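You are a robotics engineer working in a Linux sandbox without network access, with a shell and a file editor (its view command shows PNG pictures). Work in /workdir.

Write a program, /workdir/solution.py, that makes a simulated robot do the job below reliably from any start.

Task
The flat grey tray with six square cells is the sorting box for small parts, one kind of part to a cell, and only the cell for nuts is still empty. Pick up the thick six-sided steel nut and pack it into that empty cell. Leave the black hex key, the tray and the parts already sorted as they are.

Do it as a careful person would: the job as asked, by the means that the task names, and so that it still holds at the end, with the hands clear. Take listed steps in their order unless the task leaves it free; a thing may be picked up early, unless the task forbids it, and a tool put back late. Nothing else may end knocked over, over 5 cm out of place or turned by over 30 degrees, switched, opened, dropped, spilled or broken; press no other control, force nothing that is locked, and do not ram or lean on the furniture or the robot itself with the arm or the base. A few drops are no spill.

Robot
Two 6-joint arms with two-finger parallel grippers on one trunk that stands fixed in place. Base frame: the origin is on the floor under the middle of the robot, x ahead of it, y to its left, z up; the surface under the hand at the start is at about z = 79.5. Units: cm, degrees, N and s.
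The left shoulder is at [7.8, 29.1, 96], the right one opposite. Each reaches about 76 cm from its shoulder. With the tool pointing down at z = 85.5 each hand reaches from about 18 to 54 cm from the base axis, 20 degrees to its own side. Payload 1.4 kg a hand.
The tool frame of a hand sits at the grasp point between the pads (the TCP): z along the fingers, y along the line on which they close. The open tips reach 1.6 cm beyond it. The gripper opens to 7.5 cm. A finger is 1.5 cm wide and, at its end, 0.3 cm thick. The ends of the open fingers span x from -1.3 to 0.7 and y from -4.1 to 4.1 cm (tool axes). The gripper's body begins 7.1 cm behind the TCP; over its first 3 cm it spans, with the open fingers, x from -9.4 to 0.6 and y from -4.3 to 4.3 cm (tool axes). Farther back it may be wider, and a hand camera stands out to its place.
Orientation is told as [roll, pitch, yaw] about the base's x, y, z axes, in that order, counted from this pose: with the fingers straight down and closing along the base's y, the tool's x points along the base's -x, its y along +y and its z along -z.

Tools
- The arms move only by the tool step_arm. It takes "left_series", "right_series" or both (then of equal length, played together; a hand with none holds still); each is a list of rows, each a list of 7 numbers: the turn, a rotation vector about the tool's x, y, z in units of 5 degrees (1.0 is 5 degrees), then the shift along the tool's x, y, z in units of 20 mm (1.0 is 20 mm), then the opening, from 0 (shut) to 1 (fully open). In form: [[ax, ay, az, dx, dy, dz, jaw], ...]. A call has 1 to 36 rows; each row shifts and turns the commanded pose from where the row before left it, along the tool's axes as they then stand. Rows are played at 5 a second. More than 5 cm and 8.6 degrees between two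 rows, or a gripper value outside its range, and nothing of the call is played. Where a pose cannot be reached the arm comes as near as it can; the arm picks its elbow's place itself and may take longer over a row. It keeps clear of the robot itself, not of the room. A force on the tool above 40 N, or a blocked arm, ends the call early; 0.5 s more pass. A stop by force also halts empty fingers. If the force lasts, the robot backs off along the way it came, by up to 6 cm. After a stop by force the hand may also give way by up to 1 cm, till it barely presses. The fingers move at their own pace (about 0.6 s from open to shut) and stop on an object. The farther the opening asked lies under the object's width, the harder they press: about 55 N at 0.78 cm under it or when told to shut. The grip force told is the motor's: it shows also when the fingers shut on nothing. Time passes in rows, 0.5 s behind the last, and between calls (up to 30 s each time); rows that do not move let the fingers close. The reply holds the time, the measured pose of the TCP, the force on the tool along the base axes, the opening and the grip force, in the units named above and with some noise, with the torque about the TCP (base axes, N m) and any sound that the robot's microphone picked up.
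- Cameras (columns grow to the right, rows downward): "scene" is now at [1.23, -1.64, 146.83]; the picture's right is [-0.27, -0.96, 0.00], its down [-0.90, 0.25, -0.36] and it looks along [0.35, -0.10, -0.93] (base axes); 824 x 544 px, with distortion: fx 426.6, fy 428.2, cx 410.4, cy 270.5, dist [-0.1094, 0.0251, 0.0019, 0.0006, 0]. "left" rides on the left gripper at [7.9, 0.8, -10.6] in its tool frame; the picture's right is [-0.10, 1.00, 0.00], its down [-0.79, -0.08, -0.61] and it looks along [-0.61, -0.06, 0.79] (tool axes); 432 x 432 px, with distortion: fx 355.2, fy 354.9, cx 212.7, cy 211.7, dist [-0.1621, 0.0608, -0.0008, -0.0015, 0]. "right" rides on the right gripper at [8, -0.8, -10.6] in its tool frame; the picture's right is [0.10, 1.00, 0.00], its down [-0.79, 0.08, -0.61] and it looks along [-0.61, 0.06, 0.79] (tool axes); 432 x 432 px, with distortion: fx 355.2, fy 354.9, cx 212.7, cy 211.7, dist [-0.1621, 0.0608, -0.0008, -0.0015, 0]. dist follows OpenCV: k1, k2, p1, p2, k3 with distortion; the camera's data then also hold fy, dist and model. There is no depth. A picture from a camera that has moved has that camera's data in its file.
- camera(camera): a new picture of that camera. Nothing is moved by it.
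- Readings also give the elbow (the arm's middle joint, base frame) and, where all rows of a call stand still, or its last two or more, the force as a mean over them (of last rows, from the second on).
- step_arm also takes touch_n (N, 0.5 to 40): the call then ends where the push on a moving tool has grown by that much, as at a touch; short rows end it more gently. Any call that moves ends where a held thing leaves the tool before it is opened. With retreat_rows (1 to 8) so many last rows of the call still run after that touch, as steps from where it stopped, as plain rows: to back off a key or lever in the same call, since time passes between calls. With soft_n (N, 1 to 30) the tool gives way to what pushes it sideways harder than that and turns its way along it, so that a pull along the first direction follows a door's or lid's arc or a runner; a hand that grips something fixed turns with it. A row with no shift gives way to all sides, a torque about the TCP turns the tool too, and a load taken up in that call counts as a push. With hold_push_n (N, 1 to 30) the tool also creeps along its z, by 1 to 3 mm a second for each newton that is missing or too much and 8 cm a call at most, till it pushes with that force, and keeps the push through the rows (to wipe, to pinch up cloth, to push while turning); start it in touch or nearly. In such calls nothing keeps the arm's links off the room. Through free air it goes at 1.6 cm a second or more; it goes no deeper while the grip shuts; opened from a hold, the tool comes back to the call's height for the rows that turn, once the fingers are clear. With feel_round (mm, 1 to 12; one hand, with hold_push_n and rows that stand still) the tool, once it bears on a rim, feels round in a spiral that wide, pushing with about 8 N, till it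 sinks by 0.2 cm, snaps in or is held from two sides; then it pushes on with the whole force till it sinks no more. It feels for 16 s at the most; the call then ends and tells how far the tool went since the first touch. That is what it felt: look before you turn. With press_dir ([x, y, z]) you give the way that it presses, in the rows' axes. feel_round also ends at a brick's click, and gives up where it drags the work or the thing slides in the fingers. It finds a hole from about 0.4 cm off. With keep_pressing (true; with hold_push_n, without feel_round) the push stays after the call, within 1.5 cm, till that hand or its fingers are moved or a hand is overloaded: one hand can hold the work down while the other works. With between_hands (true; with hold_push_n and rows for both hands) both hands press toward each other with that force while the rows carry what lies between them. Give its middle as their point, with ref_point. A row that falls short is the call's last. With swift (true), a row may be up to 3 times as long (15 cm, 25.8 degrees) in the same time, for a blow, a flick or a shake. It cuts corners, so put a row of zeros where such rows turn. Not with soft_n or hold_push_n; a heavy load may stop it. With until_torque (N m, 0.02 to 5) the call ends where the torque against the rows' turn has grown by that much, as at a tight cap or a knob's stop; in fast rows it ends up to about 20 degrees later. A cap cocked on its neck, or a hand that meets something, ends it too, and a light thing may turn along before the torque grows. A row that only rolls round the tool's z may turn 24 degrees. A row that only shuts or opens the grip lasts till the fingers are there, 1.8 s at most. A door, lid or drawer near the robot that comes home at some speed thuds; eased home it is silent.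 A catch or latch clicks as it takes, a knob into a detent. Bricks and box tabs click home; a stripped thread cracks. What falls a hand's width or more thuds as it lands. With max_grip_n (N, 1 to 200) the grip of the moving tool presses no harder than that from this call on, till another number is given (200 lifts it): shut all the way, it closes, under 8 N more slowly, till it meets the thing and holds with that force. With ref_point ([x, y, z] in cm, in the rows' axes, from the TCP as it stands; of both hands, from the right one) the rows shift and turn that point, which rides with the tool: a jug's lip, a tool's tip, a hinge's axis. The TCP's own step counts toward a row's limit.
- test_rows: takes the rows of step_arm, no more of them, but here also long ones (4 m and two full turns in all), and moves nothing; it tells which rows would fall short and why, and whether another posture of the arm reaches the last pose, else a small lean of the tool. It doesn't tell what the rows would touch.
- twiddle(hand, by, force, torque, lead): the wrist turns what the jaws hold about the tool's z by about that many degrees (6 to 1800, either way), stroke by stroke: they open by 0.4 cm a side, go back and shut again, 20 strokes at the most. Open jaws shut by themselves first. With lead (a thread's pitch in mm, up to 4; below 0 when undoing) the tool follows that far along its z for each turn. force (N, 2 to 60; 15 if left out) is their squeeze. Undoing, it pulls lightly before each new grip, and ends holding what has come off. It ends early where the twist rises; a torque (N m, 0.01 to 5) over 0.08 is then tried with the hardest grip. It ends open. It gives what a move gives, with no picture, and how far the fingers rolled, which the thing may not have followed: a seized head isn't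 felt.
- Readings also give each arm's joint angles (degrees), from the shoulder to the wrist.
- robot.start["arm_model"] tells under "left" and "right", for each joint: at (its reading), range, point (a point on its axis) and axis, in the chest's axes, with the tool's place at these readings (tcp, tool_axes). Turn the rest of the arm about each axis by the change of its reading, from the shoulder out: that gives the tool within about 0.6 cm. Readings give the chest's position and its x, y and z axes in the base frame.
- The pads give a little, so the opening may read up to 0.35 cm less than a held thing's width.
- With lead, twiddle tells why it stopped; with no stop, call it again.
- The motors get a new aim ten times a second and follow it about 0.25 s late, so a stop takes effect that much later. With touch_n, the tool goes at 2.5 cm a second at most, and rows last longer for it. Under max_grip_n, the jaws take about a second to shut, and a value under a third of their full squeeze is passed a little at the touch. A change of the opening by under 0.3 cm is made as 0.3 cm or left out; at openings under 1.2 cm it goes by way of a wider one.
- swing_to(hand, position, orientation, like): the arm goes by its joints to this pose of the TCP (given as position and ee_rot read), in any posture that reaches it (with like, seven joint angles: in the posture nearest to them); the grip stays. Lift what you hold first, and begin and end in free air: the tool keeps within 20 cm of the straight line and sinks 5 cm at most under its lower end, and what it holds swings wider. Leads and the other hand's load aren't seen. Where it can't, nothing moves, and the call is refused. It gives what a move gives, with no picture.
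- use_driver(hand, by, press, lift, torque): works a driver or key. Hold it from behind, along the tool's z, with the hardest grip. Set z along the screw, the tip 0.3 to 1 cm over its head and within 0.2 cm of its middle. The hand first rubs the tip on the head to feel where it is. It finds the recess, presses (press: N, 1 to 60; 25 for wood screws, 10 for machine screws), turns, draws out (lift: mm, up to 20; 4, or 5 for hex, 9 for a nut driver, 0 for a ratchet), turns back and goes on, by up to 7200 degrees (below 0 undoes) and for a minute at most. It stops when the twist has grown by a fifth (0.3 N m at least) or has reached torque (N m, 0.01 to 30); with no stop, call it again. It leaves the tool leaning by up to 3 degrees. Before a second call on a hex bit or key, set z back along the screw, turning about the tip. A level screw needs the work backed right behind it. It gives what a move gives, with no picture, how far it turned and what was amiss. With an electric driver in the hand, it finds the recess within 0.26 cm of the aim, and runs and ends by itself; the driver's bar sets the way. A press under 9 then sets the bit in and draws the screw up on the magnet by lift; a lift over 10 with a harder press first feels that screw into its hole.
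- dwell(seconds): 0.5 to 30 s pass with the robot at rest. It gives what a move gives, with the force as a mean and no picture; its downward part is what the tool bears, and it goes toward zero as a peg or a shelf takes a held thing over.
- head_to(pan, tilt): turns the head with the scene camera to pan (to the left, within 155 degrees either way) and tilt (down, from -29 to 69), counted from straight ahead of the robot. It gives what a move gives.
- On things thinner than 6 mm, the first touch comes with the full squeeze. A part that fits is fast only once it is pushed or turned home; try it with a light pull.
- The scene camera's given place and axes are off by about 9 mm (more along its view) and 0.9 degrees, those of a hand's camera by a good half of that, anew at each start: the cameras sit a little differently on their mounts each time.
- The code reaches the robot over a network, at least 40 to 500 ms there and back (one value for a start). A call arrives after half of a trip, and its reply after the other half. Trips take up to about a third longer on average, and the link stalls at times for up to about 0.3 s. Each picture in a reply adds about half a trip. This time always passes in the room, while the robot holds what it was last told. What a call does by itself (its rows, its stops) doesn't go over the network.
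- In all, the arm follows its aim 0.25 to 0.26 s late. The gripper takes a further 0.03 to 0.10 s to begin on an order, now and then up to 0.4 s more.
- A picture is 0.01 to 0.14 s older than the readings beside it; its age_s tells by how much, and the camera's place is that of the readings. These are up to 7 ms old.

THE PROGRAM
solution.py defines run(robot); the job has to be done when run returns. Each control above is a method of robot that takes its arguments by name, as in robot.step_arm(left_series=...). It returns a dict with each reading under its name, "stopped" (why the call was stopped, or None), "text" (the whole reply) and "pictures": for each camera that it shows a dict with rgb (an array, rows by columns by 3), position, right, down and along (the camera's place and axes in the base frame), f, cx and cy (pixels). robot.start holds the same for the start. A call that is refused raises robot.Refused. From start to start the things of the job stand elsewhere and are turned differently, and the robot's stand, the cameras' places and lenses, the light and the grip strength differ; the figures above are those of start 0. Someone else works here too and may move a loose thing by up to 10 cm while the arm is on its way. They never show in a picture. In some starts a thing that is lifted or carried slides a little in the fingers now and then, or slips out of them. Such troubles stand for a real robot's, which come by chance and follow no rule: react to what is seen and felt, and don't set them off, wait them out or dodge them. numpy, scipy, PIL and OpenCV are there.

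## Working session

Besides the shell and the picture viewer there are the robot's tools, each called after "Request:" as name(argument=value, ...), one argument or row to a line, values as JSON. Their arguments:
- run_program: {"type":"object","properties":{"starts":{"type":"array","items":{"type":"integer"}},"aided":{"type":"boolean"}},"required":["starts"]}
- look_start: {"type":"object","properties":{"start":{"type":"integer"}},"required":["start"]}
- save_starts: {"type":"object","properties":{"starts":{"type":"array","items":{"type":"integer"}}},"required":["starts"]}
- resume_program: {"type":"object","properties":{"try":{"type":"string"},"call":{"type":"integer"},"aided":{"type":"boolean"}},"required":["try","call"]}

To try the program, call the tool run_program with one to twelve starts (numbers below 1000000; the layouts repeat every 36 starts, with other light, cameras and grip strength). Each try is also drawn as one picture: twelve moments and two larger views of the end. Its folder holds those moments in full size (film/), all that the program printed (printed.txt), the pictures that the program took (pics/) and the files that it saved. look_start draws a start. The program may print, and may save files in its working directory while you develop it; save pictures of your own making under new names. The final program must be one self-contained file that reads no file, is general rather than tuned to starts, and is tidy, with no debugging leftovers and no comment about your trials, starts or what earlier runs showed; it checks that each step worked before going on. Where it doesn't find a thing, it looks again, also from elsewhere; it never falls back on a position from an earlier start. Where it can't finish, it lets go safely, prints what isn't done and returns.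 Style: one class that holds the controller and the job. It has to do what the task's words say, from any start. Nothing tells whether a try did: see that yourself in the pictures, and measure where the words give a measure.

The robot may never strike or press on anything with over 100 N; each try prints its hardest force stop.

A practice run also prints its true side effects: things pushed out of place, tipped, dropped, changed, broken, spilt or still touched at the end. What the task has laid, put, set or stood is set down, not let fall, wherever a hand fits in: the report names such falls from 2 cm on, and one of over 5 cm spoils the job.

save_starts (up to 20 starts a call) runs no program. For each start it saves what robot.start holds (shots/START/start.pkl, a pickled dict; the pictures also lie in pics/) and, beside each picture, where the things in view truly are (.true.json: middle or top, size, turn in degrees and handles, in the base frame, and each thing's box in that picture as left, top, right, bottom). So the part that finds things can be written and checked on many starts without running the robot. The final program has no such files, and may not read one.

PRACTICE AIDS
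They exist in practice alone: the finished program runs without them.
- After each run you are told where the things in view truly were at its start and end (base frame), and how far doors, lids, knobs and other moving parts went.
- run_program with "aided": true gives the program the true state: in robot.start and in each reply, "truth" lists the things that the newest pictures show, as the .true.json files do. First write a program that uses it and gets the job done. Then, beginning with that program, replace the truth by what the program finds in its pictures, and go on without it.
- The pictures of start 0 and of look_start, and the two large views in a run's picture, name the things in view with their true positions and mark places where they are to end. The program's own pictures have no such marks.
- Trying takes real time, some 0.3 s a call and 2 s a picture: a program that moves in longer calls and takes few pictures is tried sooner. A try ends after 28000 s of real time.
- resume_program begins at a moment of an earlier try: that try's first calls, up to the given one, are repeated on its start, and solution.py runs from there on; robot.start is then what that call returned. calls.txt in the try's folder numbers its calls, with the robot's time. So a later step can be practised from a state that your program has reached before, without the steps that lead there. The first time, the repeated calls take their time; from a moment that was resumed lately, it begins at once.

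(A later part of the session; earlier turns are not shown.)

View /workdir/runs/011_start42/film.png

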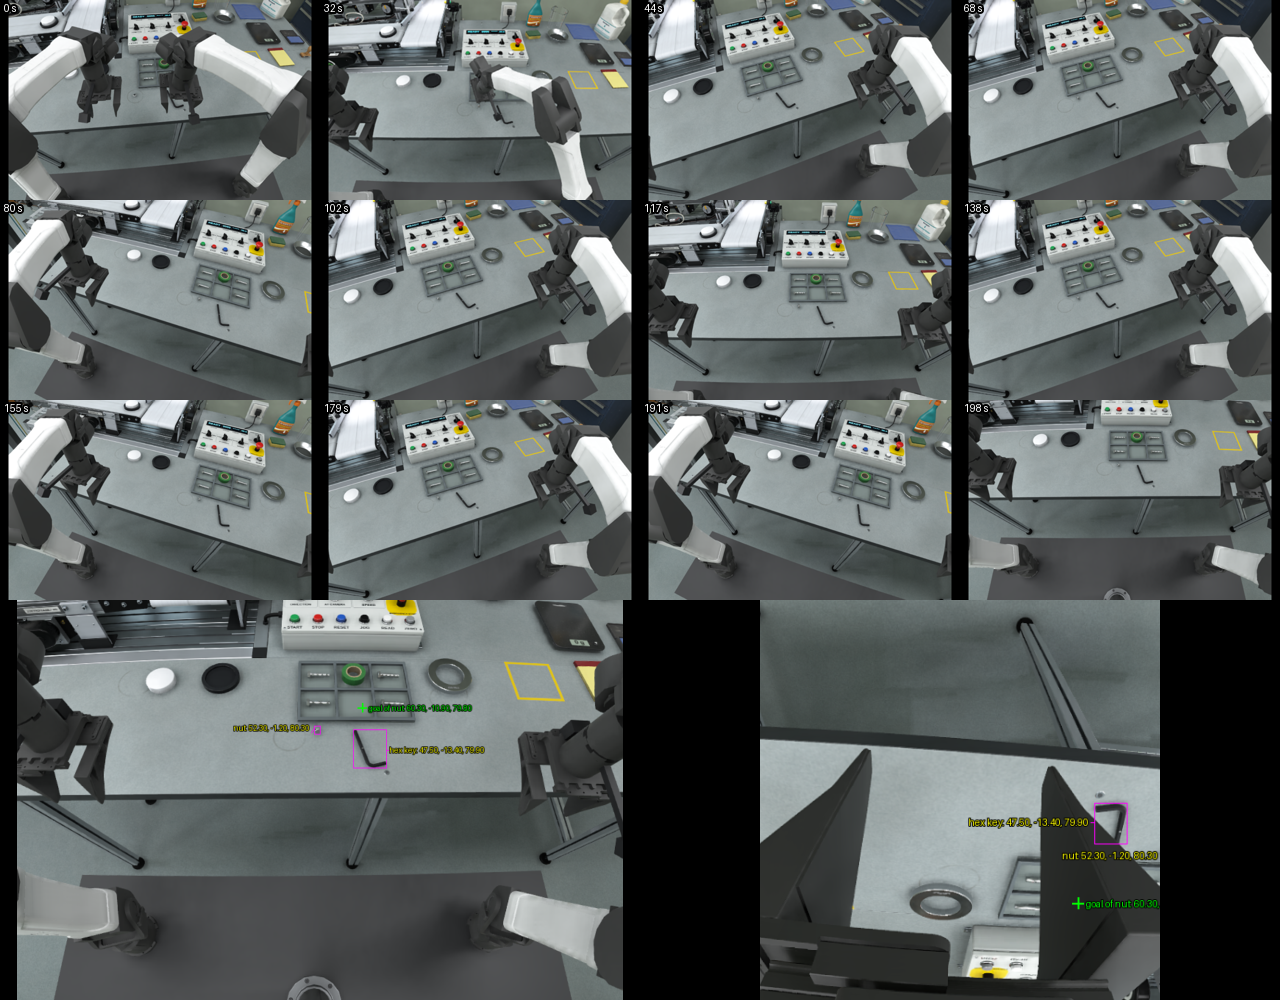

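```bash
cd /workdir/dev; ls; cat build.sh; cat head.py ctrl.py
```

```text
base.py
build.sh
calls.py
cam.py
cellpics.pkl
core.py
ctrl.py
faults.py
fing.py
head.py
job.py
kin.py
mont.py
proxy.py
rp.py
summ.py
t1.py
t10.py
t11.py
t12.py
t13.py
t14.py
t15.py
t16.py
t2.py
t3.py
t4.py
t5.py
t6.py
t7.py
t8.py
t9.py
vis.py
vision.py
#!/bin/bash
cd /workdir/dev
core(){ cat head.py; printf '\n\nclass NutPacker:\n    """The arm controller, the sight and the job."""\n\n'; cat ctrl.py vision.py job.py; }
if [ "$1" = final ]; then core | grep -v '# DEV$' > ../solution.py; else core > core.py; cat core.py proxy.py $2 > ../solution.py; fi
python3 -c "import ast;ast.parse(open('/workdir/solution.py').read())"
"""Pack the loose steel nut into the empty cell of the six-cell sorting tray.

The head camera finds the tray, its empty cell and the nut. The hand camera then
measures nut and cell against the fingertips that it sees in the same picture, and
heights are found by touch. Lengths are in cm and angles in degrees, in the base frame.
"""
import cv2
import numpy as np
from scipy import ndimage
from scipy.spatial.transform import Rotation

# The work. Tray coordinates run along its short side, then along its long side.
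BENCH_Z = 79.5
NUT_RADIUS, NUT_BORE, NUT_HEIGHT, NUT_CHAMFER = 0.92, 0.41, 0.8, 0.09
TRAY_HALF = (10.0, 14.5)
TRAY_HEIGHT, TRAY_FLOOR, CELL_HALF = 1.07, 0.4, 4.32
CELLS = np.array([(a, b) for a in (-4.75, 4.75) for b in (-9.3, 0.0, 9.3)])

# The robot. Points are in tool axes, from the TCP.
SIDES = {"left": 1, "right": -1}
TOOL_DOWN = np.diag([-1.0, 1.0, -1.0])
PINCH = np.array([0.1, 0.0, 1.3])       # where the middle of the nut is held
TIP = np.array([0.65, 0.0, 1.6])        # the edge of the fingertips that touches first
WRIST = np.array([-4.36, 0.0, -24.0])
ARM_LENGTH = 50.1                       # shoulder to wrist, with the elbow still well bent
SHOULDER_OFFSET, FULL_OPENING = 2.0, 7.5

# The way of working.
MIN_LEAN, EASY_LEAN, MAX_LEAN = 8, 30, 42
PICK_OPENING, RELEASE_OPENING = 3.8, 2.9
LOOK_HEIGHT, AIM_HEIGHT, CARRY_HEIGHT = 6.0, 2.8, 3.9
HEAD_VIEWS = [(0, 52), (20, 56), (-20, 56), (0, 64)]
ATTEMPTS = 9

# The least scores at which a fit is believed.
TRAY_SCORE, SPOT_SCORE, SURE_SPOT_SCORE = 0.23, 0.06, 0.31
PACKED_SCORE, STRAY_SCORE = 0.09, 0.13
NUT_SCORE_AFAR, NUT_SCORE_NEAR, NUT_SCORE_IN_SHADE = 0.31, 0.26, 0.17
FINGER_SCORE, CELL_SCORE = 0.35, 0.21

# The most that an empty cell's floor may vary in a picture.
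BARE_FROM_HEAD, BARE_FROM_HAND = 0.2, 0.35
    def __init__(self, robot):
        self.robot = robot
        self.reading = robot.start
        self.random = np.random.default_rng(0)
        chest = np.array(robot.start["chest position"], float)
        chest_axes = np.array(robot.start["chest axes"], float)
        self.shoulder = {}
        for hand in SIDES:
            joints = robot.start["arm_model"][hand]["point"]
            self.shoulder[hand] = chest + np.array([*joints[0][:2], joints[1][2]]) @ chest_axes
        self.command = {hand: self.pose(hand) for hand in SIDES}
        self.opening = {hand: self.width(hand) for hand in SIDES}
        self.mount_error = {}       # per hand: how far the fingertips appear off, in tool axes
        self.tray = None            # its middle and yaw, as the head camera saw them last
        self.cell = None            # the nut's cell, in tray coordinates
        self.tray_at_first = None   # plan view of the tray before the nut went near it
        self.overview = None        # the newest head camera picture that shows the tray
        self.spots = []             # the nut-like spots in that picture
        self.misses = []            # places that proved not to be the nut's
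        self.source = None          # where the nut was last picked up
        self.sag = 0.0              # how much higher the hand read there than it truly was
        self.reach_margin = 6       # lean kept in reserve when a hand is chosen

    # ------------------------------------------------------------------ arms

    def pose(self, hand):
        """The measured pinch point and tool axes."""
        axes = Rotation.from_euler("xyz", self.reading[f"{hand}_ee_rot"], degrees=True).as_matrix() @ TOOL_DOWN
        return np.array(self.reading[f"{hand}_position"], float) + axes @ PINCH, axes

    def width(self, hand):
        return float(self.reading[f"{hand}_width"])

    def holds_nut(self, hand):
        return self.opening[hand] == 0 and 1.2 < self.width(hand) < 2.1

    @staticmethod
    def attitude(heading, lean):
        """Tool axes with the fingers leaning out along the heading and closing across it."""
        return Rotation.from_euler("ZY", [heading, -lean], degrees=True).as_matrix() @ TOOL_DOWN

    def bearing(self, hand, place):
        way = place[:2] - self.shoulder[hand][:2]
        return float(np.degrees(np.arctan2(way[1], way[0])))

    def nearer(self, hand, place, by):
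        """The place that lies so much nearer to the hand's shoulder."""
        return place - self.spin(self.bearing(hand, place)) @ (by, 0.0)

    def overreach(self, hand, point, axes):
        """How far out a pose lies beyond the arm's reach, as a horizontal vector."""
        wrist = point + axes @ (WRIST - PINCH) - self.shoulder[hand]
        reach = SHOULDER_OFFSET + np.sqrt(max(ARM_LENGTH ** 2 - wrist[2] ** 2, 0))
        return np.append(wrist[:2] * max(1 - reach / np.linalg.norm(wrist[:2]), 0), 0)

    def lean_needed(self, hand, place, height, heading=None):
        """The least lean of the tool at which the hand reaches this high over a place."""
        heading = self.bearing(hand, place) if heading is None else heading
        for lean in range(MIN_LEAN, 75):
            if not self.overreach(hand, (*place, BENCH_Z + height), self.attitude(heading, lean)).any():
                return lean
        return 75

    def rows_to(self, hand, point, axes, count):
        """Rows for step_arm that take the pinch point along a straight line."""
        start, start_axes = self.command[hand]
        turn = Rotation.from_matrix(start_axes.T @ axes).as_rotvec() / count
        step_axes = Rotation.from_rotvec(turn).as_matrix()
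        rows, now = [], start_axes
        for _ in range(count):
            shift = now.T @ (point - start) / count + PINCH - step_axes @ PINCH
            rows.append([*(np.degrees(turn) / 5).tolist(), *(shift / 2).tolist(), self.jaw(hand)])
            now = now @ step_axes
        return rows

    def jaw(self, hand):
        return min(1.0, self.opening[hand] / FULL_OPENING)

    def move_hands(self, goals, pace=3.0, rest=1):
        """Move hands to goals (pinch point, axes) at pace cm a row, then let them come to rest."""
        goals = {hand: (np.array(point, float), axes) for hand, (point, axes) in goals.items()}
        count = 1
        for hand, (point, axes) in goals.items():
            start, start_axes = self.command[hand]
            angle = np.degrees(Rotation.from_matrix(start_axes.T @ axes).magnitude())
            count = max(count, int(np.ceil(max(np.linalg.norm(point - start) / pace, angle / (2 * pace)))))
        rows = {f"{hand}_series": self.rows_to(hand, *goal, count) + [[0.0] * 6 + [self.jaw(hand)]] * rest
                for hand, goal in goals.items()}
        for first in range(0, count + rest, 36):
            self.reading = self.robot.step_arm(**{name: series[first:first + 36] for name, series in rows.items()})
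            if self.reading["stopped"]:
                self.command.update({hand: self.pose(hand) for hand in goals})
                raise RuntimeError(f"a move was {self.reading['stopped']}")
        self.command.update(goals)

    def move(self, hand, point, axes=None, pace=3.0):
        """Move one hand through free air, as near to a point as it reaches, and check it and its load."""
        axes = self.command[hand][1] if axes is None else axes
        point = point - self.overreach(hand, point, axes)
        loaded = self.holds_nut(hand)
        self.move_hands({hand: (point, axes)}, pace)
        if loaded and not self.holds_nut(hand):
            raise RuntimeError("the nut slipped out of the fingers")
        if np.linalg.norm(self.pose(hand)[0] - point) > 3.0:
            raise RuntimeError("the hand did not get to its place")

    def raise_hand(self, hand, height):
        point = self.command[hand][0]
        self.move(hand, (*point[:2], max(point[2], BENCH_Z + height)), pace=1.5)

    def grip(self, hand, opening):
        self.opening[hand] = opening
        self.move_hands({hand: self.command[hand]}, rest=3)

    def touch_down(self, hand, place, ground):
        """Lower the hand over a place till it rests lightly. Gives the fingertips' height.

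        Joint friction swamps the force reading, so a touch shows as the soft arm
        ceasing to follow its command.
        """
        axes = self.command[hand][1]
        aim, z = self.command[hand][0][:2].copy(), min(self.command[hand][0][2], ground + 2.0)
        heights = [self.pose(hand)[0][2]]
        loaded = self.holds_nut(hand)
        while z > ground - 4.0:
            if len(heights) == 1 or heights[-2] - heights[-1] > 0.15:
                aim += 0.6 * np.clip(place - self.pose(hand)[0][:2], -0.6, 0.6)
            z -= 0.45
            self.move_hands({hand: ((*aim, z), axes)}, pace=0.8)
            if loaded and not self.holds_nut(hand):
                raise RuntimeError("the nut slipped out of the fingers")
            heights.append(self.pose(hand)[0][2])
            lag = heights[-1] - z
            if len(heights) > 2 and (lag > 2.4 or (lag > 1.45 and heights[-3] - heights[-1] < 0.2)):
                self.move_hands({hand: ((*aim, heights[-1] - 1.0), axes)})
                point, axes = self.pose(hand)
                return float((point + axes @ (TIP - PINCH))[2])
        raise RuntimeError("the fingers met no surface")

    def park(self):
        """Take both hands up and aside, clear of the work and of the head camera's view."""
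        for hand in SIDES:
            if self.command[hand][0][2] < BENCH_Z + LOOK_HEIGHT - 1:
                self.raise_hand(hand, LOOK_HEIGHT)
        self.opening = dict.fromkeys(SIDES, FULL_OPENING)
        self.move_hands({hand: ((22.0, 36.0 * side, BENCH_Z + 21), TOOL_DOWN) for hand, side in SIDES.items()})
```

```bash
cd /workdir/dev; cat vision.py
```

```text
    # ------------------------------------------------------------------ camera geometry

    @staticmethod
    def spin(degrees):
        """Matrix of a turn in the horizontal plane."""
        c, s = np.cos(np.radians(degrees)), np.sin(np.radians(degrees))
        return np.array([[c, -s], [s, c]])

    @staticmethod
    def project(view, points):
        """Pixel columns and rows of points; far outside the picture if not in view."""
        axes = np.array([view["right"], view["down"], view["along"]], np.float32)
        local = (points - view["position"]).astype(np.float32) @ axes.T
        depth = np.maximum(local[..., 2], 1e-3)
        x, y = np.clip(local[..., 0] / depth, -3, 3), np.clip(local[..., 1] / depth, -3, 3)
        k1, k2, p1, p2, k3 = (float(k) for k in view.get("dist", [0] * 5))
        r = np.minimum(x * x + y * y, 2.0)
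        gain = 1 + r * (k1 + r * (k2 + r * k3))
        u = x * gain + 2 * p1 * x * y + p2 * (r + 2 * x * x)
        v = y * gain + 2 * p2 * x * y + p1 * (r + 2 * y * y)
        return view["f"] * u + view["cx"], view.get("fy", view["f"]) * v + view["cy"]

    def plan_view(self, view, centre, half, step, z, yaw=0.0):
        """The plane at height z as seen from above: log colour, and each pixel's place."""
        ticks = [np.arange(-round(h / step), round(h / step) + 1) * step for h in half]
        places = np.stack(np.meshgrid(*ticks, indexing="ij"), -1) @ self.spin(yaw).T + centre
        u, v = self.project(view, np.dstack([places, np.full(places.shape[:2], z)]))
        image = cv2.remap(view["rgb"], u.astype(np.float32), v.astype(np.float32), cv2.INTER_CUBIC)
        return np.log(image.astype(np.float32) + 8), places

    # ------------------------------------------------------------------ head camera

    def find_tray(self, view, centre=(58.0, 0.0), half=(42.0, 56.0)):
        """Match the grid of walls, all of which must show. Gives the score, the middle and the yaw."""
        def match(middle, reach, step, yaws):
            image, places = self.plan_view(view, middle, reach, step, BENCH_Z + TRAY_HEIGHT)
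            grey = image.mean(2)
            size = 2 * round(1.1 / step) + 1
            lines = np.minimum(ndimage.grey_closing(grey, size) - grey, 0.22)
            near_line = ndimage.maximum_filter(np.clip(lines / 0.07 - 1, 0, 1), 2 * round(0.45 / step) + 1)
            ticks = np.arange(-round(19 / step), round(19 / step) + 1) * step
            grid = np.stack(np.meshgrid(ticks, ticks, indexing="ij"), -1)
            best = (-1.0, None, None)
            for yaw in yaws:
                local = grid @ self.spin(yaw)
                outside = (np.abs(local) - TRAY_HALF).max(-1)
                in_cell = (CELL_HALF - np.abs(local[..., None, :] - CELLS).max(-1)).max(-1)
                walls = np.clip(0.5 - np.maximum(outside, in_cell) / step, 0, 1)
                used = (outside < 1.5) & (in_cell < 1.5)
                kernel = ((walls - walls[used].mean()) * used).astype(np.float32)
                mean_of = (used / used.sum()).astype(np.float32)
                spread = cv2.filter2D(lines ** 2, -1, mean_of) - cv2.filter2D(lines, -1, mean_of) ** 2
                score = cv2.filter2D(lines, -1, kernel) / np.sqrt(
                    np.maximum(spread, 1e-3) * used.sum() * (kernel ** 2).sum())
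                score *= cv2.filter2D(near_line, -1, (walls / walls.sum()).astype(np.float32)) ** 4
                rim = round(15 / step)
                score, inner = score[rim:-rim, rim:-rim], places[rim:-rim, rim:-rim]
                at = np.unravel_index(score.argmax(), score.shape)
                if score[at] > best[0]:
                    best = (float(score[at]), inner[at], float(yaw))
            return best

        _, middle, yaw = match(centre, half, 0.4, np.arange(-90, 90, 3))
        return match(middle, (20.0, 20.0), 0.2, yaw + np.arange(-2, 2.1, 0.5))

    def floor_fill(self, view, middle, half, z, yaw):
        """How much a patch of a cell's floor differs from a bare floor."""
        image, _ = self.plan_view(view, middle, half, 0.15, z + 0.3, yaw)
        image = cv2.GaussianBlur(image, (0, 0), 1.0)
        return float(np.percentile(np.abs(image - np.median(image, (0, 1))).max(2), 97))

    def find_small_parts(self, view, centre=(48.0, 0.0), half=(26.0, 42.0)):
        """Nut-sized spots of high contrast on an even ground: (score, place), best first."""
        step = 0.15
        image, places = self.plan_view(view, centre, half, step, BENCH_Z + NUT_HEIGHT * 0.7)
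        grey = cv2.GaussianBlur(image.mean(2), (0, 0), 0.7)
        ticks = np.arange(-20, 21) * step
        offset = ticks[:, None] + 1j * ticks[None, :]
        radius = np.abs(offset)

        def mean_over(values, mask):
            return cv2.filter2D(values, -1, (mask / mask.sum()).astype(np.float32))

        def spread_over(values, mask):
            return np.sqrt(np.maximum(mean_over(values ** 2, mask) - mean_over(values, mask) ** 2, 0))

        grey -= grey.mean()
        body = (radius > 0.45) & (radius < 0.8)
        gleam = mean_over(grey, body) - 0.5 * (
            mean_over(grey, radius < 0.3) + mean_over(grey, (radius > 1.05) & (radius < 1.4)))
        contrast = spread_over(grey, radius < 1.0)
        sectors = [(radius > 1.6) & (radius < 2.3) & (np.abs(np.angle(offset / 1j ** (k / 2))) < np.pi / 4)
                   for k in range(8)]
        clutter = np.sort([spread_over(grey, sector) for sector in sectors], 0)
        ground = mean_over(grey, (radius > 1.6) & (radius < 2.3))
        dark = np.maximum(ground - mean_over(grey, radius < 1.0) - 0.1, 0)
        off_bench = np.maximum(np.abs(ground - np.median(grey)) - 0.25, 0)
        score = contrast + gleam - 2 * clutter[4] - 0.5 * clutter[7] - 2 * dark - off_bench
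        peaks = np.argwhere((score == ndimage.maximum_filter(score, 15)) & (score > 0.02))
        return sorted(((float(score[i, j]), places[i, j]) for i, j in peaks), key=lambda p: -p[0])

    # ------------------------------------------------------------------ hand camera

    @staticmethod
    def edge_field(view, blur):
        """Edge direction as a doubled angle (two channels), its length levelling off at 1."""
        grey = cv2.GaussianBlur(np.log(view["rgb"].mean(2, dtype=np.float32) + 8), (0, 0), 0.8)
        slope = cv2.Sobel(grey, cv2.CV_32F, 1, 0) + 1j * cv2.Sobel(grey, cv2.CV_32F, 0, 1)
        size = np.abs(slope) + 1e-6
        knee = max(0.3, 6 * float(np.median(size)))
        field = -(slope / size) ** 2 * size / (size + knee)
        field = np.dstack([field.real, field.imag]).astype(np.float32)
        return cv2.GaussianBlur(field, (0, 0), blur) if blur else field

    def edge_scores(self, view, field, model, guesses):
        """How well the model's edges lie on the picture's, for each row of parameters."""
        scores = []
        for part in np.array_split(guesses, len(guesses) // 2000 + 1):
            points, tangents, weights = model(part)
            u, v = self.project(view, points)
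            du, dv = self.project(view, points + 0.05 * tangents)
            du, dv = du - u, dv - v
            seen = cv2.remap(field, u.astype(np.float32), v.astype(np.float32), cv2.INTER_LINEAR)
            along = (seen[..., 0] * (du * du - dv * dv) + seen[..., 1] * 2 * du * dv) / (du * du + dv * dv + 1e-9)
            scores.append((along * weights).sum(1) / np.broadcast_to(weights, along.shape).sum(1))
        return np.concatenate(scores)

    def fit_edges(self, view, model, ranges, scatter, doubt, blur, seeds=3):
        """Fit an edge model: a grid search over ranges, then shrinking random searches.

        scatter is the first size of the random search and doubt the cost of each
        parameter's square. Gives the score and the parameters.
        """
        fields = [self.edge_field(view, b) for b in (blur, blur / 2, 0)]
        grid = np.stack(np.meshgrid(*ranges, indexing="ij"), -1).reshape(-1, len(ranges))
        rough = self.edge_scores(view, fields[0], model, grid) - grid ** 2 @ doubt
        found = []
        for _ in range(seeds):
            best, size = grid[rough.argmax()], np.array(scatter, float)
            rough[np.abs((grid - best) / (2.5 * size)).max(1) < 1] = -np.inf
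            for field in [fields[0]] * 2 + [fields[1]] * 4 + [fields[2]] * 4:
                guesses = best + size * self.random.standard_normal((40 * len(size), len(size)))
                scores = self.edge_scores(view, field, model, guesses) - guesses ** 2 @ doubt
                elite = guesses[np.argsort(-scores)[:4 * len(size)]]
                best, size = elite.mean(0), 0.4 * size + 0.7 * elite.std(0)
            found.append((float(scores.max()), best))
        return max(found, key=lambda f: f[0])

    @staticmethod
    def sample_edges(edges, count):
        """Points along straight edges, and the edges' directions there."""
        edges = np.array(edges, float)
        spans = edges[:, 1] - edges[:, 0]
        points = edges[:, None, 0] + (np.arange(count)[:, None] + 0.5) / count * spans[:, None]
        return points.reshape(-1, 3), np.repeat(spans / np.linalg.norm(spans, axis=1)[:, None], count, 0)

    def fit_fingers(self, view, tcp, axes, opening):
        """How far the fingertips appear from where they belong, in tool axes."""
        outline = np.array([(-2.0, 0, -0.35), (-1.3, 0, 0.55), (-0.4, 0, 1.6), (0.65, 0, 1.6),
                            (0.66, 0.25, 1.6), (0.68, 0.47, 0.55), (0.7, 0.7, -0.5)]) + (0, opening / 2, 0)
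        edges = [pair for side in (outline, outline * (1, -1, 1)) for pair in zip(side, side[1:])]
        points, tangents = self.sample_edges(edges, 4)
        points, tangents = tcp + points @ axes.T, tangents @ axes.T
        camera_axes = np.array([view["right"], view["down"], view["along"]])

        def model(shifts):
            return points + (shifts @ camera_axes)[:, None], tangents, np.ones(len(points))

        across = np.arange(-1.3, 1.31, 0.1)
        score, shift = self.fit_edges(view, model, (across, across, np.arange(-1.2, 1.21, 0.3)),
                                      (0.08, 0.08, 0.25), (0.01, 0.01, 0.01), 1.5, seeds=2)
        return score, shift @ camera_axes @ axes

    def fit_nut(self, view, near, reach, ground):
        """Fit a hexagon nut lying on the ground. Gives the score, its middle and a corner's yaw."""
        steps = np.arange(19)
        ring = np.c_[np.cos(np.radians(20 * steps)), np.sin(np.radians(20 * steps))]
        bore = np.c_[NUT_BORE * ring, np.full(19, NUT_HEIGHT)]
        hexagon = np.c_[[np.interp(steps, steps[::3], NUT_RADIUS * c[::3]) for c in ring.T]].T
        chamfer = NUT_CHAMFER * (steps % 3 == 0)
        top, foot = np.c_[hexagon, NUT_HEIGHT - chamfer], np.c_[hexagon, chamfer]
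        parts = [self.sample_edges(list(zip(starts, ends)), count) for starts, ends, count in (
            (top, top[1:], 2), (bore, bore[1:], 1), (foot, foot[1:], 1), (foot[:18:3], top[::3], 3))]
        points, tangents = (np.vstack(column) for column in zip(*parts))
        middle = np.array([*near, ground])
        sight = view["position"] - middle
        slant = np.linalg.norm(sight[:2]) / np.linalg.norm(sight)

        def model(guesses):
            turn = Rotation.from_euler("z", guesses[:, 3:], degrees=True).as_matrix().transpose(0, 2, 1)
            facing = np.cos(np.radians(guesses[:, 3:] + 30 + 60 * np.arange(6)) - np.arctan2(sight[1], sight[0])) > 0
            outline = facing != np.roll(facing, 1, 1)
            weights = np.hstack([np.ones((len(guesses), 54)), 0.7 * slant * np.repeat(facing, 3, 1),
                                 slant * np.repeat(outline, 3, 1)])
            shifts = guesses[:, 2:3] * sight / np.linalg.norm(sight)
            shifts[:, :2] += guesses[:, :2]
            return middle + shifts[:, None] + points @ turn, tangents @ turn, weights

        across = np.arange(-reach, reach + 0.01, 0.12)
        score, best = self.fit_edges(view, model, (across, across, [0.0], np.arange(-30, 30, 15.0)),
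                                     (0.08, 0.08, 0.5, 8.0), (0, 0, 0.01, 0), 1.2, seeds=5)
        return score, middle[:2] + best[:2], float(best[3])

    def fit_cell(self, view, pivot, tray, yaw, cell):
        """Fit the walls in and round a cell, allowing for a tilt of the hand about the pivot.

        Gives the score and the middle of the cell's floor.
        """
        eye = (view["position"][:2] - tray) @ self.spin(yaw)
        edges = []
        for middle, half, outward in [(c, (CELL_HALF, CELL_HALF), -1) for c in CELLS] + [((0, 0), TRAY_HALF, 1)]:
            for normal in np.array([(1, 0), (0, 1), (-1, 0), (0, -1)]):
                ends = [middle + (normal + sign * normal[::-1]) * half for sign in (-1, 1)]
                heights = [TRAY_HEIGHT]
                if outward * normal @ (eye - ends[0]) > 0:
                    heights.append(0.0 if outward > 0 else TRAY_FLOOR)
                stops = np.linspace(*ends, 4 if outward > 0 else 2)
                edges += [((*a, z), (*b, z)) for z in heights for a, b in zip(stops, stops[1:])]
        points, tangents = self.sample_edges(edges, 7)
        turn = Rotation.from_euler("z", yaw, degrees=True).as_matrix()
        origin = np.array([*tray, BENCH_Z]) - pivot
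        close = np.abs(points[:, :2] - cell).max(1) < 10
        points, tangents = points[close] @ turn.T + origin, tangents[close] @ turn.T
        floor = turn @ (*cell, TRAY_FLOOR) + origin
        sight = view["position"] - pivot - floor
        ways = np.array([(1, 0, 0), (0, 1, 0), sight / sight[2]])

        def model(guesses):
            tilt = Rotation.from_rotvec(guesses[:, 3:], degrees=True).as_matrix().transpose(0, 2, 1)
            return pivot + (guesses[:, :3] @ ways)[:, None] + points @ tilt, tangents @ tilt, np.ones(len(points))

        across, tilts = np.arange(-4.4, 4.5, 0.4), [-4.0, 0.0, 4.0]
        score, best = self.fit_edges(view, model, (across, across, [0.0, 0.7, 1.4], tilts, tilts, tilts),
                                     (0.3, 0.3, 0.35, 2.0, 2.0, 2.0), (0, 0, 0.002, 1e-4, 1e-4, 1e-4), 3.0, seeds=5)
        return score, pivot + best[:3] @ ways + Rotation.from_rotvec(best[3:], degrees=True).apply(floor)
```

```bash
cd /workdir/dev; cat job.py
```

```text
    def hand_view(self, hand):
        """A picture from the hand camera, its place corrected by where the fingertips show."""
        view = dict(self.robot.camera(camera=hand)["pictures"][hand])
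        point, axes = self.pose(hand)
        if self.opening[hand] > 0:
            score, error = self.fit_fingers(view, point - axes @ PINCH, axes, self.width(hand))
            if score > FINGER_SCORE:
                self.mount_error.setdefault(hand, []).append(error)
        view["position"] = view["position"] - axes @ np.median(self.mount_error.get(hand, [np.zeros(3)]), 0)
        return view

    def clutter_at_fingers(self, view, nut, heading):
        """The share of the ground under the open fingers that is not bare."""
        image, places = self.plan_view(view, nut, (3.2, 3.2), 0.1, BENCH_Z + NUT_HEIGHT / 2, heading)
        grey = cv2.GaussianBlur(image.mean(2), (0, 0), 1.0)
        along, across = np.abs((places - nut) @ self.spin(heading)).transpose(2, 0, 1)
        ground = np.median(grey[(np.hypot(along, across) > 1.3) & (np.hypot(along, across) < 2.4)])
        under = (along < 1.1) & (across > 1.4) & (across < PICK_OPENING / 2 + 1.0)
        return float(np.clip((np.abs(grey[under] - ground) - 0.15) / 0.15, 0, 1).mean())

    # ------------------------------------------------------------------ the survey

    def in_base(self, local):
        middle, yaw = self.tray
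        return middle + self.spin(yaw) @ local

    def in_tray(self, place):
        middle, yaw = self.tray
        return (place - middle) @ self.spin(yaw)

    def on_tray(self, places, margin=0.0):
        return (np.abs(self.in_tray(places)) < np.add(TRAY_HALF, margin)).all(-1)

    def in_cell(self, places):
        return np.abs(self.in_tray(places) - self.cell).max(-1) < CELL_HALF - 0.4

    def head_views(self):
        """Head camera pictures that show the tray, from one direction after another."""
        for pan, tilt in HEAD_VIEWS:
            self.reading = self.robot.head_to(pan=pan, tilt=tilt)
            view = self.robot.camera(camera="scene")["pictures"]["scene"]
            score, middle, yaw = self.find_tray(view)
            if score < TRAY_SCORE:
                continue
            if self.tray:
                yaw += 180 * round((self.tray[1] - yaw) / 180)
            if self.cell is None or np.linalg.norm(middle - self.tray[0]) > 0.5 or abs(yaw - self.tray[1]) > 2.5:
                self.tray = middle, yaw
            if self.cell is None:
                fills = [self.floor_fill(view, self.in_base(cell), (2.4, 2.8), BENCH_Z + TRAY_FLOOR, yaw)
                         for cell in CELLS]
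                if sum(fill < BARE_FROM_HEAD for fill in fills) != 1:
                    continue
                self.cell = CELLS[np.argmin(fills)]
                self.tray_at_first = self.tray_plan(view)[0]
            self.overview = view
            yield view

    def tray_plan(self, view):
        middle, yaw = self.tray
        image, places = self.plan_view(view, middle, np.add(TRAY_HALF, 2), 0.15, BENCH_Z + TRAY_FLOOR + 0.6, yaw)
        return cv2.GaussianBlur(image.mean(2) - image.mean(), (0, 0), 1.0), places

    def changes_in_tray(self, view):
        """The strongest nut-sized change since the first look in the nut's cell, and that in
        the rest of the tray: a score and a place for each."""
        now, places = self.tray_plan(view)
        before = self.tray_at_first[10:-10, 10:-10]
        match = cv2.matchTemplate(now, before, cv2.TM_CCOEFF_NORMED)
        row, column = np.unravel_index(match.argmax(), match.shape)
        window = np.s_[row:row + before.shape[0], column:column + before.shape[1]]
        now, places = now[window], places[window]
        change = np.maximum(now - ndimage.maximum_filter(before, 3), ndimage.minimum_filter(before, 3) - now)
        change = cv2.GaussianBlur(np.maximum(change, 0), (0, 0), 3.7)
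        change *= (change == ndimage.maximum_filter(change, 11)) & self.on_tray(places, 0.3)
        inside = self.in_cell(places)
        return [(float(change[part].max()), places[part][change[part].argmax()]) for part in (inside, ~inside)]

    def survey(self):
        """Look from the head for the tray, its empty cell and the nut. Gives the nut's likeliest place."""
        spots = []
        for view in self.head_views():
            back_edge = self.tray[0][0] + TRAY_HALF[0]
            found = [(score, place) for score, place in self.find_small_parts(view)
                     if place[0] < back_edge and not self.on_tray(place)]
            self.spots = [place for _, place in found]
            print("spots", [(round(a, 2), b) for a, b in found[:3]])  # DEV
            if self.source is not None:
                (packed, in_cell), (strayed, elsewhere) = self.changes_in_tray(view)
                print("changes", round(packed, 2), round(strayed, 2), elsewhere)  # DEV
                if packed > PACKED_SCORE:
                    return in_cell
                if strayed > STRAY_SCORE:
                    found.append((1.5 * strayed, elsewhere))
            spots += [(score * 0.6 ** sum(np.linalg.norm(place - miss) < 2 for miss in self.misses), place)
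                      for score, place in found if score > SPOT_SCORE]
            if any(score > SURE_SPOT_SCORE for score, _ in spots):
                break
        if not spots:
            raise RuntimeError("the tray's empty cell was not found" if self.cell is None else "the nut was not found")
        return max(spots, key=lambda spot: spot[0])[1]

    # ------------------------------------------------------------------ picking

    def choose_heading(self, hand, nut, corner, view):
        """The heading that puts the pads on two flats, with room for the fingers and an easy reach."""
        bearing = self.bearing(hand, nut)
        nearest = (corner - bearing + 30) % 60 - 30

        def cost(off):
            lean = self.lean_needed(hand, nut, AIM_HEIGHT, bearing + off)
            strain = max(0, lean - EASY_LEAN) / 5 + 99 * (lean > MAX_LEAN or abs(off) > 62)
            return abs(off) / 30 + strain + 12 * self.clutter_at_fingers(view, nut, bearing + off)

        return bearing + min((nearest - 60, nearest, nearest + 60), key=cost)

    def pick(self, hand, spot, least_lean):
        """Grip the nut across its flats and lift it."""
        def hover(place, height, heading):
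            lean = min(MAX_LEAN, max(least_lean, self.lean_needed(hand, place, max(height, CARRY_HEIGHT), heading)))
            self.move(hand, (*place, ground + height), self.attitude(heading, lean))

        def measure(near, reach, level, least_score):
            view = self.hand_view(hand)
            score, place, corner = self.fit_nut(view, near, reach, level)
            print("nut", round(score, 2), place, round(corner))  # DEV
            if score < least_score:
                self.misses.append(spot)
                raise RuntimeError("no nut lies where it was expected")
            return place, corner, view

        ground = BENCH_Z + TRAY_FLOOR * self.on_tray(spot)
        hover(self.nearer(hand, spot, 2.5), LOOK_HEIGHT, self.bearing(hand, spot))
        nut, corner, view = measure(spot, 5.0, ground, NUT_SCORE_AFAR)
        if self.lean_needed(hand, nut, AIM_HEIGHT) > MAX_LEAN:
            self.reach_margin += 6
            raise RuntimeError("the nut lies out of the hand's reach")
        self.opening[hand] = PICK_OPENING
        for _ in range(2):
            heading = self.choose_heading(hand, nut, corner, view)
            hover(nut, AIM_HEIGHT, heading)
            nut, corner, view = measure(nut, 2.5, ground, NUT_SCORE_NEAR)
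            if abs((corner - heading + 30) % 60 - 30) < 12:
                break
        for _ in range(4):
            self.move(hand, (*nut, ground + 2.0), pace=1.5)
            touch = self.touch_down(hand, nut, ground)
            nut, _, _ = measure(nut, 1.8, touch, NUT_SCORE_IN_SHADE)
            along, across = (nut - self.pose(hand)[0][:2]) @ self.spin(heading)
            print("touch", round(touch, 2), round(along, 2), round(across, 2))  # DEV
            if abs(along) < 0.35 and abs(across) < 0.7:
                break
            self.raise_hand(hand, touch - BENCH_Z + 2.4)
        else:
            raise RuntimeError("the fingers could not be set on either side of the nut")
        self.grip(hand, 0)
        if not self.holds_nut(hand):
            raise RuntimeError("the fingers did not close on the nut")
        self.source, self.sag = nut, np.clip(touch - ground, -0.6, 0.6)
        self.misses += 2 * [place for place in self.spots if np.linalg.norm(place - spot) > 2.5]
        self.raise_hand(hand, ground - BENCH_Z + self.sag + CARRY_HEIGHT)

    # ------------------------------------------------------------------ placing

    def carry(self, hand, place, lean=MIN_LEAN):
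        """Take the nut low over the bench to a place."""
        lean = min(MAX_LEAN, max(lean, self.lean_needed(hand, place, CARRY_HEIGHT)))
        axes = self.attitude(self.bearing(hand, place), lean)
        self.move(hand, (*place, BENCH_Z + self.sag + CARRY_HEIGHT), axes, pace=1.5)

    def drop_point(self, hand, cell):
        """Where to set the nut: just short of the cell's middle, the more so if that is far to reach."""
        strain = self.lean_needed(hand, cell, CARRY_HEIGHT) - EASY_LEAN
        return self.nearer(hand, cell, np.clip(0.5 + 0.15 * strain, 0.5, 1.8))

    def doorstep(self):
        """The spot on the bench just outside the tray from which the cell is entered."""
        return self.in_base((np.sign(self.cell[0]) * (TRAY_HALF[0] + 2.5), self.cell[1]))

    def hover_over_cell(self, hand, lean, sure):
        """Bring the nut over the cell, by the hand camera. Gives the drop point and the floor's
        height, or None if no cell shows or, unless sure of the tray's place, the cell is not bare."""
        self.carry(hand, self.doorstep(), lean)
        cell, yaw = self.in_base(self.cell), self.tray[1]
        for look in range(4):
            self.carry(hand, self.drop_point(hand, cell), lean)
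            view = self.hand_view(hand)
            score, floor = self.fit_cell(view, self.pose(hand)[0], cell - self.spin(yaw) @ self.cell, yaw, self.cell)
            print("cell", round(score, 2), floor, "from", cell)  # DEV
            if score < CELL_SCORE:
                return None
            if look and np.linalg.norm(floor[:2] - cell) < 1.0:
                fill = self.floor_fill(view, self.nearer(hand, floor[:2], 0.8), (1.6, 1.6), floor[2], yaw)
                print("fill", round(fill, 2))  # DEV
                return (self.drop_point(hand, floor[:2]), floor[2]) if sure or fill < BARE_FROM_HAND else None
            cell = floor[:2]
        return None

    def place(self, hand):
        """Set the nut down in its cell. If that does not show, stand aside and look from the head."""
        lean = min(EASY_LEAN, np.degrees(np.arccos(-self.command[hand][1][2, 2])))
        sure = False
        for _ in range(3):
            found = self.hover_over_cell(hand, lean, sure)
            if found:
                self.set_down(hand, *found)
                return
            doorstep, before = self.doorstep(), self.tray[0]
            self.carry(hand, doorstep, lean)
            self.carry(hand, np.array([doorstep[0], 30.0 * SIDES[hand]]), lean)
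            sure = next(self.head_views(), None) is not None and np.linalg.norm(self.tray[0] - before) < 1.0
        raise RuntimeError("the empty cell could not be made out from close by")

    def set_down(self, hand, place, ground):
        """Lower the nut till it rests, let go and lift the fingers off it."""
        self.move(hand, (*place, self.command[hand][0][2]), pace=1.5)
        touch = self.touch_down(hand, place, ground)
        print("set", round(touch - ground, 2), self.pose(hand)[0])  # DEV
        self.grip(hand, RELEASE_OPENING)
        if self.width(hand) < 2.3:
            raise RuntimeError("the fingers did not open")
        self.raise_hand(hand, LOOK_HEIGHT)

    def put_midway(self, hand):
        """Set the nut on the barest spot before the tray that both hands reach."""
        image, places = self.plan_view(self.overview, (40.0, 0.0), (18.0, 14.0), 0.5, BENCH_Z)
        bench, _ = self.plan_view(self.overview, self.doorstep(), (1.5, 8.0), 0.5, BENCH_Z, self.tray[1])
        clutter = ndimage.maximum_filter(np.abs(image - np.median(bench, (0, 1))).max(2), 19, mode="constant", cval=9)
        span = np.max([np.linalg.norm(places - shoulder[:2], axis=2) for shoulder in self.shoulder.values()], 0)
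        cost = clutter + 0.1 * np.maximum(span - 55, 0) + 9 * self.on_tray(places, 4.0)
        spot = places[np.unravel_index(cost.argmin(), cost.shape)]
        print("midway", spot, cost.min())  # DEV
        self.carry(hand, spot)
        self.set_down(hand, spot, BENCH_Z)

    # ------------------------------------------------------------------ the job

    def fetch(self, spot):
        """Take the nut to its cell or, if no one hand reaches both, to where the other hand can take it."""
        cell = self.in_base(self.cell)
        at_nut = {hand: self.lean_needed(hand, spot, CARRY_HEIGHT) + self.reach_margin for hand in SIDES}
        at_cell = {hand: self.lean_needed(hand, self.drop_point(hand, cell), CARRY_HEIGHT) for hand in SIDES}
        placers = [hand for hand in SIDES if at_cell[hand] <= max(MAX_LEAN - 4, min(at_cell.values()))]
        placer = min(placers, key=lambda hand: max(at_nut[hand], at_cell[hand]))
        picker = placer if at_nut[placer] <= MAX_LEAN else min(SIDES, key=at_nut.get)
        print("fetch", at_nut, at_cell, picker, placer)  # DEV
        if picker == placer:
            self.pick(picker, spot, at_cell[placer] - 20)
            self.place(placer)
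        else:
            self.pick(picker, spot, MIN_LEAN)
            self.put_midway(picker)

    def let_go(self):
        """After a setback: put a held nut back where it came from, and open shut fingers."""
        for hand in SIDES:
            if self.holds_nut(hand) and self.source is not None:
                try:
                    self.raise_hand(hand, self.sag + CARRY_HEIGHT)
                    self.carry(hand, self.source)
                    self.set_down(hand, self.source, BENCH_Z)
                except RuntimeError as error:
                    print(f"Setback: {error}.")
            if self.opening[hand] == 0:
                self.grip(hand, RELEASE_OPENING)

    def run(self):
        """Look with the hands clear and move the nut, till it is seen in its cell."""
        trouble = "it was not seen there"
        for attempts_left in range(ATTEMPTS, -1, -1):
            try:
                self.let_go()
                self.park()
                spot = self.survey()
                print("survey", spot, self.tray, self.cell)  # DEV
                if self.in_cell(spot):
                    print("Done: the nut lies in the tray's empty cell.")
                    return
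                if attempts_left:
                    self.fetch(spot)
            except (RuntimeError, self.robot.Refused) as error:
                trouble = str(error)
                print(f"Setback: {trouble}.")
        print(f"Not done: the nut is not packed into its cell, as {trouble}.")


def run(robot):
    NutPacker(robot).run()
```

```bash
cd /workdir/dev; cat rp.py faults.py proxy.py summ.py; ls /workdir /workdir/runs 2>/dev/null | head -80
```

```text
import importlib.util,pickle,numpy as np,cv2,glob,time,sys
sp=importlib.util.spec_from_file_location('core','/workdir/dev/core.py');core=importlib.util.module_from_spec(sp);sp.loader.exec_module(core)
from scipy.spatial.transform import Rotation
np.set_printoptions(precision=2,suppress=True,linewidth=200)
class R: pass
def load(d):
    L=pickle.load(open(f'/workdir/runs/{d}/rec.pkl','rb'));r=R();r.start=L[0][2];return L,core.NutPacker(r)
def pics(L):
    last=None
    for i,(n,k,o) in enumerate(L):
        if 'left_position' in o: last=o
        if n=='camera': yield i,k['camera'],o['pictures'][k['camera']],last,{t['name']:t for t in o.get('truth',[])}

# ---- fault injection for development
_T={t['name']:t for t in []}
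_r2=run
def _drop(self,hand,local):
    self.carry(hand,self.doorstep())
    cell=self.in_base(self.cell)
    self.carry(hand,cell)
    view=self.hand_view(hand)
    s,floor=self.fit_cell(view,self.pose(hand)[0],self.tray[0],self.tray[1],self.cell)
    self.carry(hand,floor[:2]+local)
    self.robot.step_arm(**{hand+'_series':[[0]*6+[0.4]]*3})
    self.grip(hand,0)
    raise RuntimeError('injected drop')
def run(robot):
    nut=[t for t in robot.start['truth'] if t['name']=='nut'][0]['centre'][:2]
    mode=MODES[min(MODES,key=lambda k:np.hypot(k[0]-nut[0],k[1]-nut[1]))]
    print('MODE',mode)
    P=NutPacker;n=[0]
    if mode[0]=='drop':
        old=P.place
        def place(self,hand):
            n[0]+=1
            if n[0]==1: _drop(self,hand,np.array(mode[1:]))
            old(self,hand)
        P.place=place
    if mode[0]=='relay':
        old=P.fetch
        def fetch(self,spot):
            n[0]+=1
            if self.source is None:
                h='left' if spot[1]>0 else 'right';self.pick(h,spot,MIN_LEAN);self.put_midway(h)
            else: old(self,spot)
        P.fetch=fetch
    if mode[0]=='screw':
        old=P.find_small_parts
        def f(self,view):
            r=old(self,view);n[0]+=1
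            return [x for x in r[1:]] if n[0]==1 else r
        P.find_small_parts=f
    if mode[0]=='doubt':
        old=P.hover_over_cell
        def f(self,hand,lean,sure):
            r=old(self,hand,lean,sure);n[0]+=1
            return None if n[0]==1 else r
        P.hover_over_cell=f
    _r2(robot)
MODES={(40.4,14.6):('drop',-4.8,0.),(42.7,3.2):('drop',0.,4.65),(44.2,4.9):('drop',-8.,0.),(39.1,1.4):('drop',-2.5,-7.5),
(39.9,10.6):('drop',-3.3,3.3),(46.6,14.0):('relay',),(45.6,0.3):('screw',),(40.4,-1.3):('doubt',),(40.9,15.5):('drop',0.,0.),(46.4,14.1):('doubt',)}


# ---- recording for development
import pickle as _pk
_run=run
class _Rec:
    def __init__(s,r): s._r=r; s.start=r.start; s.Refused=r.Refused; s.log=[]
    def __getattr__(s,n):
        f=getattr(s._r,n)
        def g(**k):
            o=f(**k); s.log.append((n,k,{a:b for a,b in o.items() if a!='text'})); return o
        return g
_f=open('out.txt','w')
import builtins as _b
def print(*a): _b.print(*a,file=_f,flush=True)
def run(robot):
    np.set_printoptions(precision=2,suppress=True)
    r=_Rec(robot); r.log.append(('start',{},{a:b for a,b in robot.start.items() if a!='pictures'}))
    try: _run(r)
    finally: _pk.dump(r.log,open('rec.pkl','wb'))
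import sys,re,glob,pickle,numpy as np
for d in sorted(glob.glob(f'/workdir/runs/{sys.argv[1]}_*'),key=lambda s:int(s.split('start')[-1])):
    t=open(d+'/out.txt').read()
    g=lambda k:' '.join(re.findall(rf'^{k} (\S+)',t,re.M))
    touch=re.findall(r'^touch \S+ (\S+)',t,re.M)
    L=pickle.load(open(d+'/rec.pkl','rb'))
    w=[];low=9;q=99
    for n,k,o in L:
        for h in('left','right'):
            if h+'_series' in k:
                q=min(q,o[h+'_joint angles'][3])
                if k[h+'_series'][-1][6]==0: w.append(o[h+'_width'])
    print(d.split('/')[-1],'nut',g('nut'),'| along',*touch,'| cell',g('cell'),'| fill',g('fill'),'| set',g('set'),'| chg',g('changes'),'| w',min(w or [0]),max(w or [0]),'q4',q,'|',[s[:30] for s in re.findall(r'Setback: (.*)',t)],t.strip().split('\n')[-1][:8])
/workdir:
dev
ls_truth.py
pics
runs
shots
solution.py
start0

/workdir/runs:
003_start7
004_start8
005_start0
005_start25
005_start8
006_start0
006_start25
006_start8
007_start0
007_start1
007_start10
007_start11
007_start2
007_start3
007_start4
007_start5
007_start6
007_start7
007_start8
007_start9
008_start11
008_start12
008_start13
008_start14
008_start15
008_start16
008_start17
008_start18
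008_start19
008_start20
008_start6
008_start7
009_start21
009_start22
009_start23
009_start24
009_start25
009_start26
009_start27
009_start28
009_start29
009_start30
009_start31
009_start32
010_start1
010_start10
010_start2
010_start3
010_start33
010_start34
010_start35
010_start4
010_start5
010_start9
011_start42
011_start43
011_start44
011_start47
011_start52
011_start66
011_start69
011_start70
```

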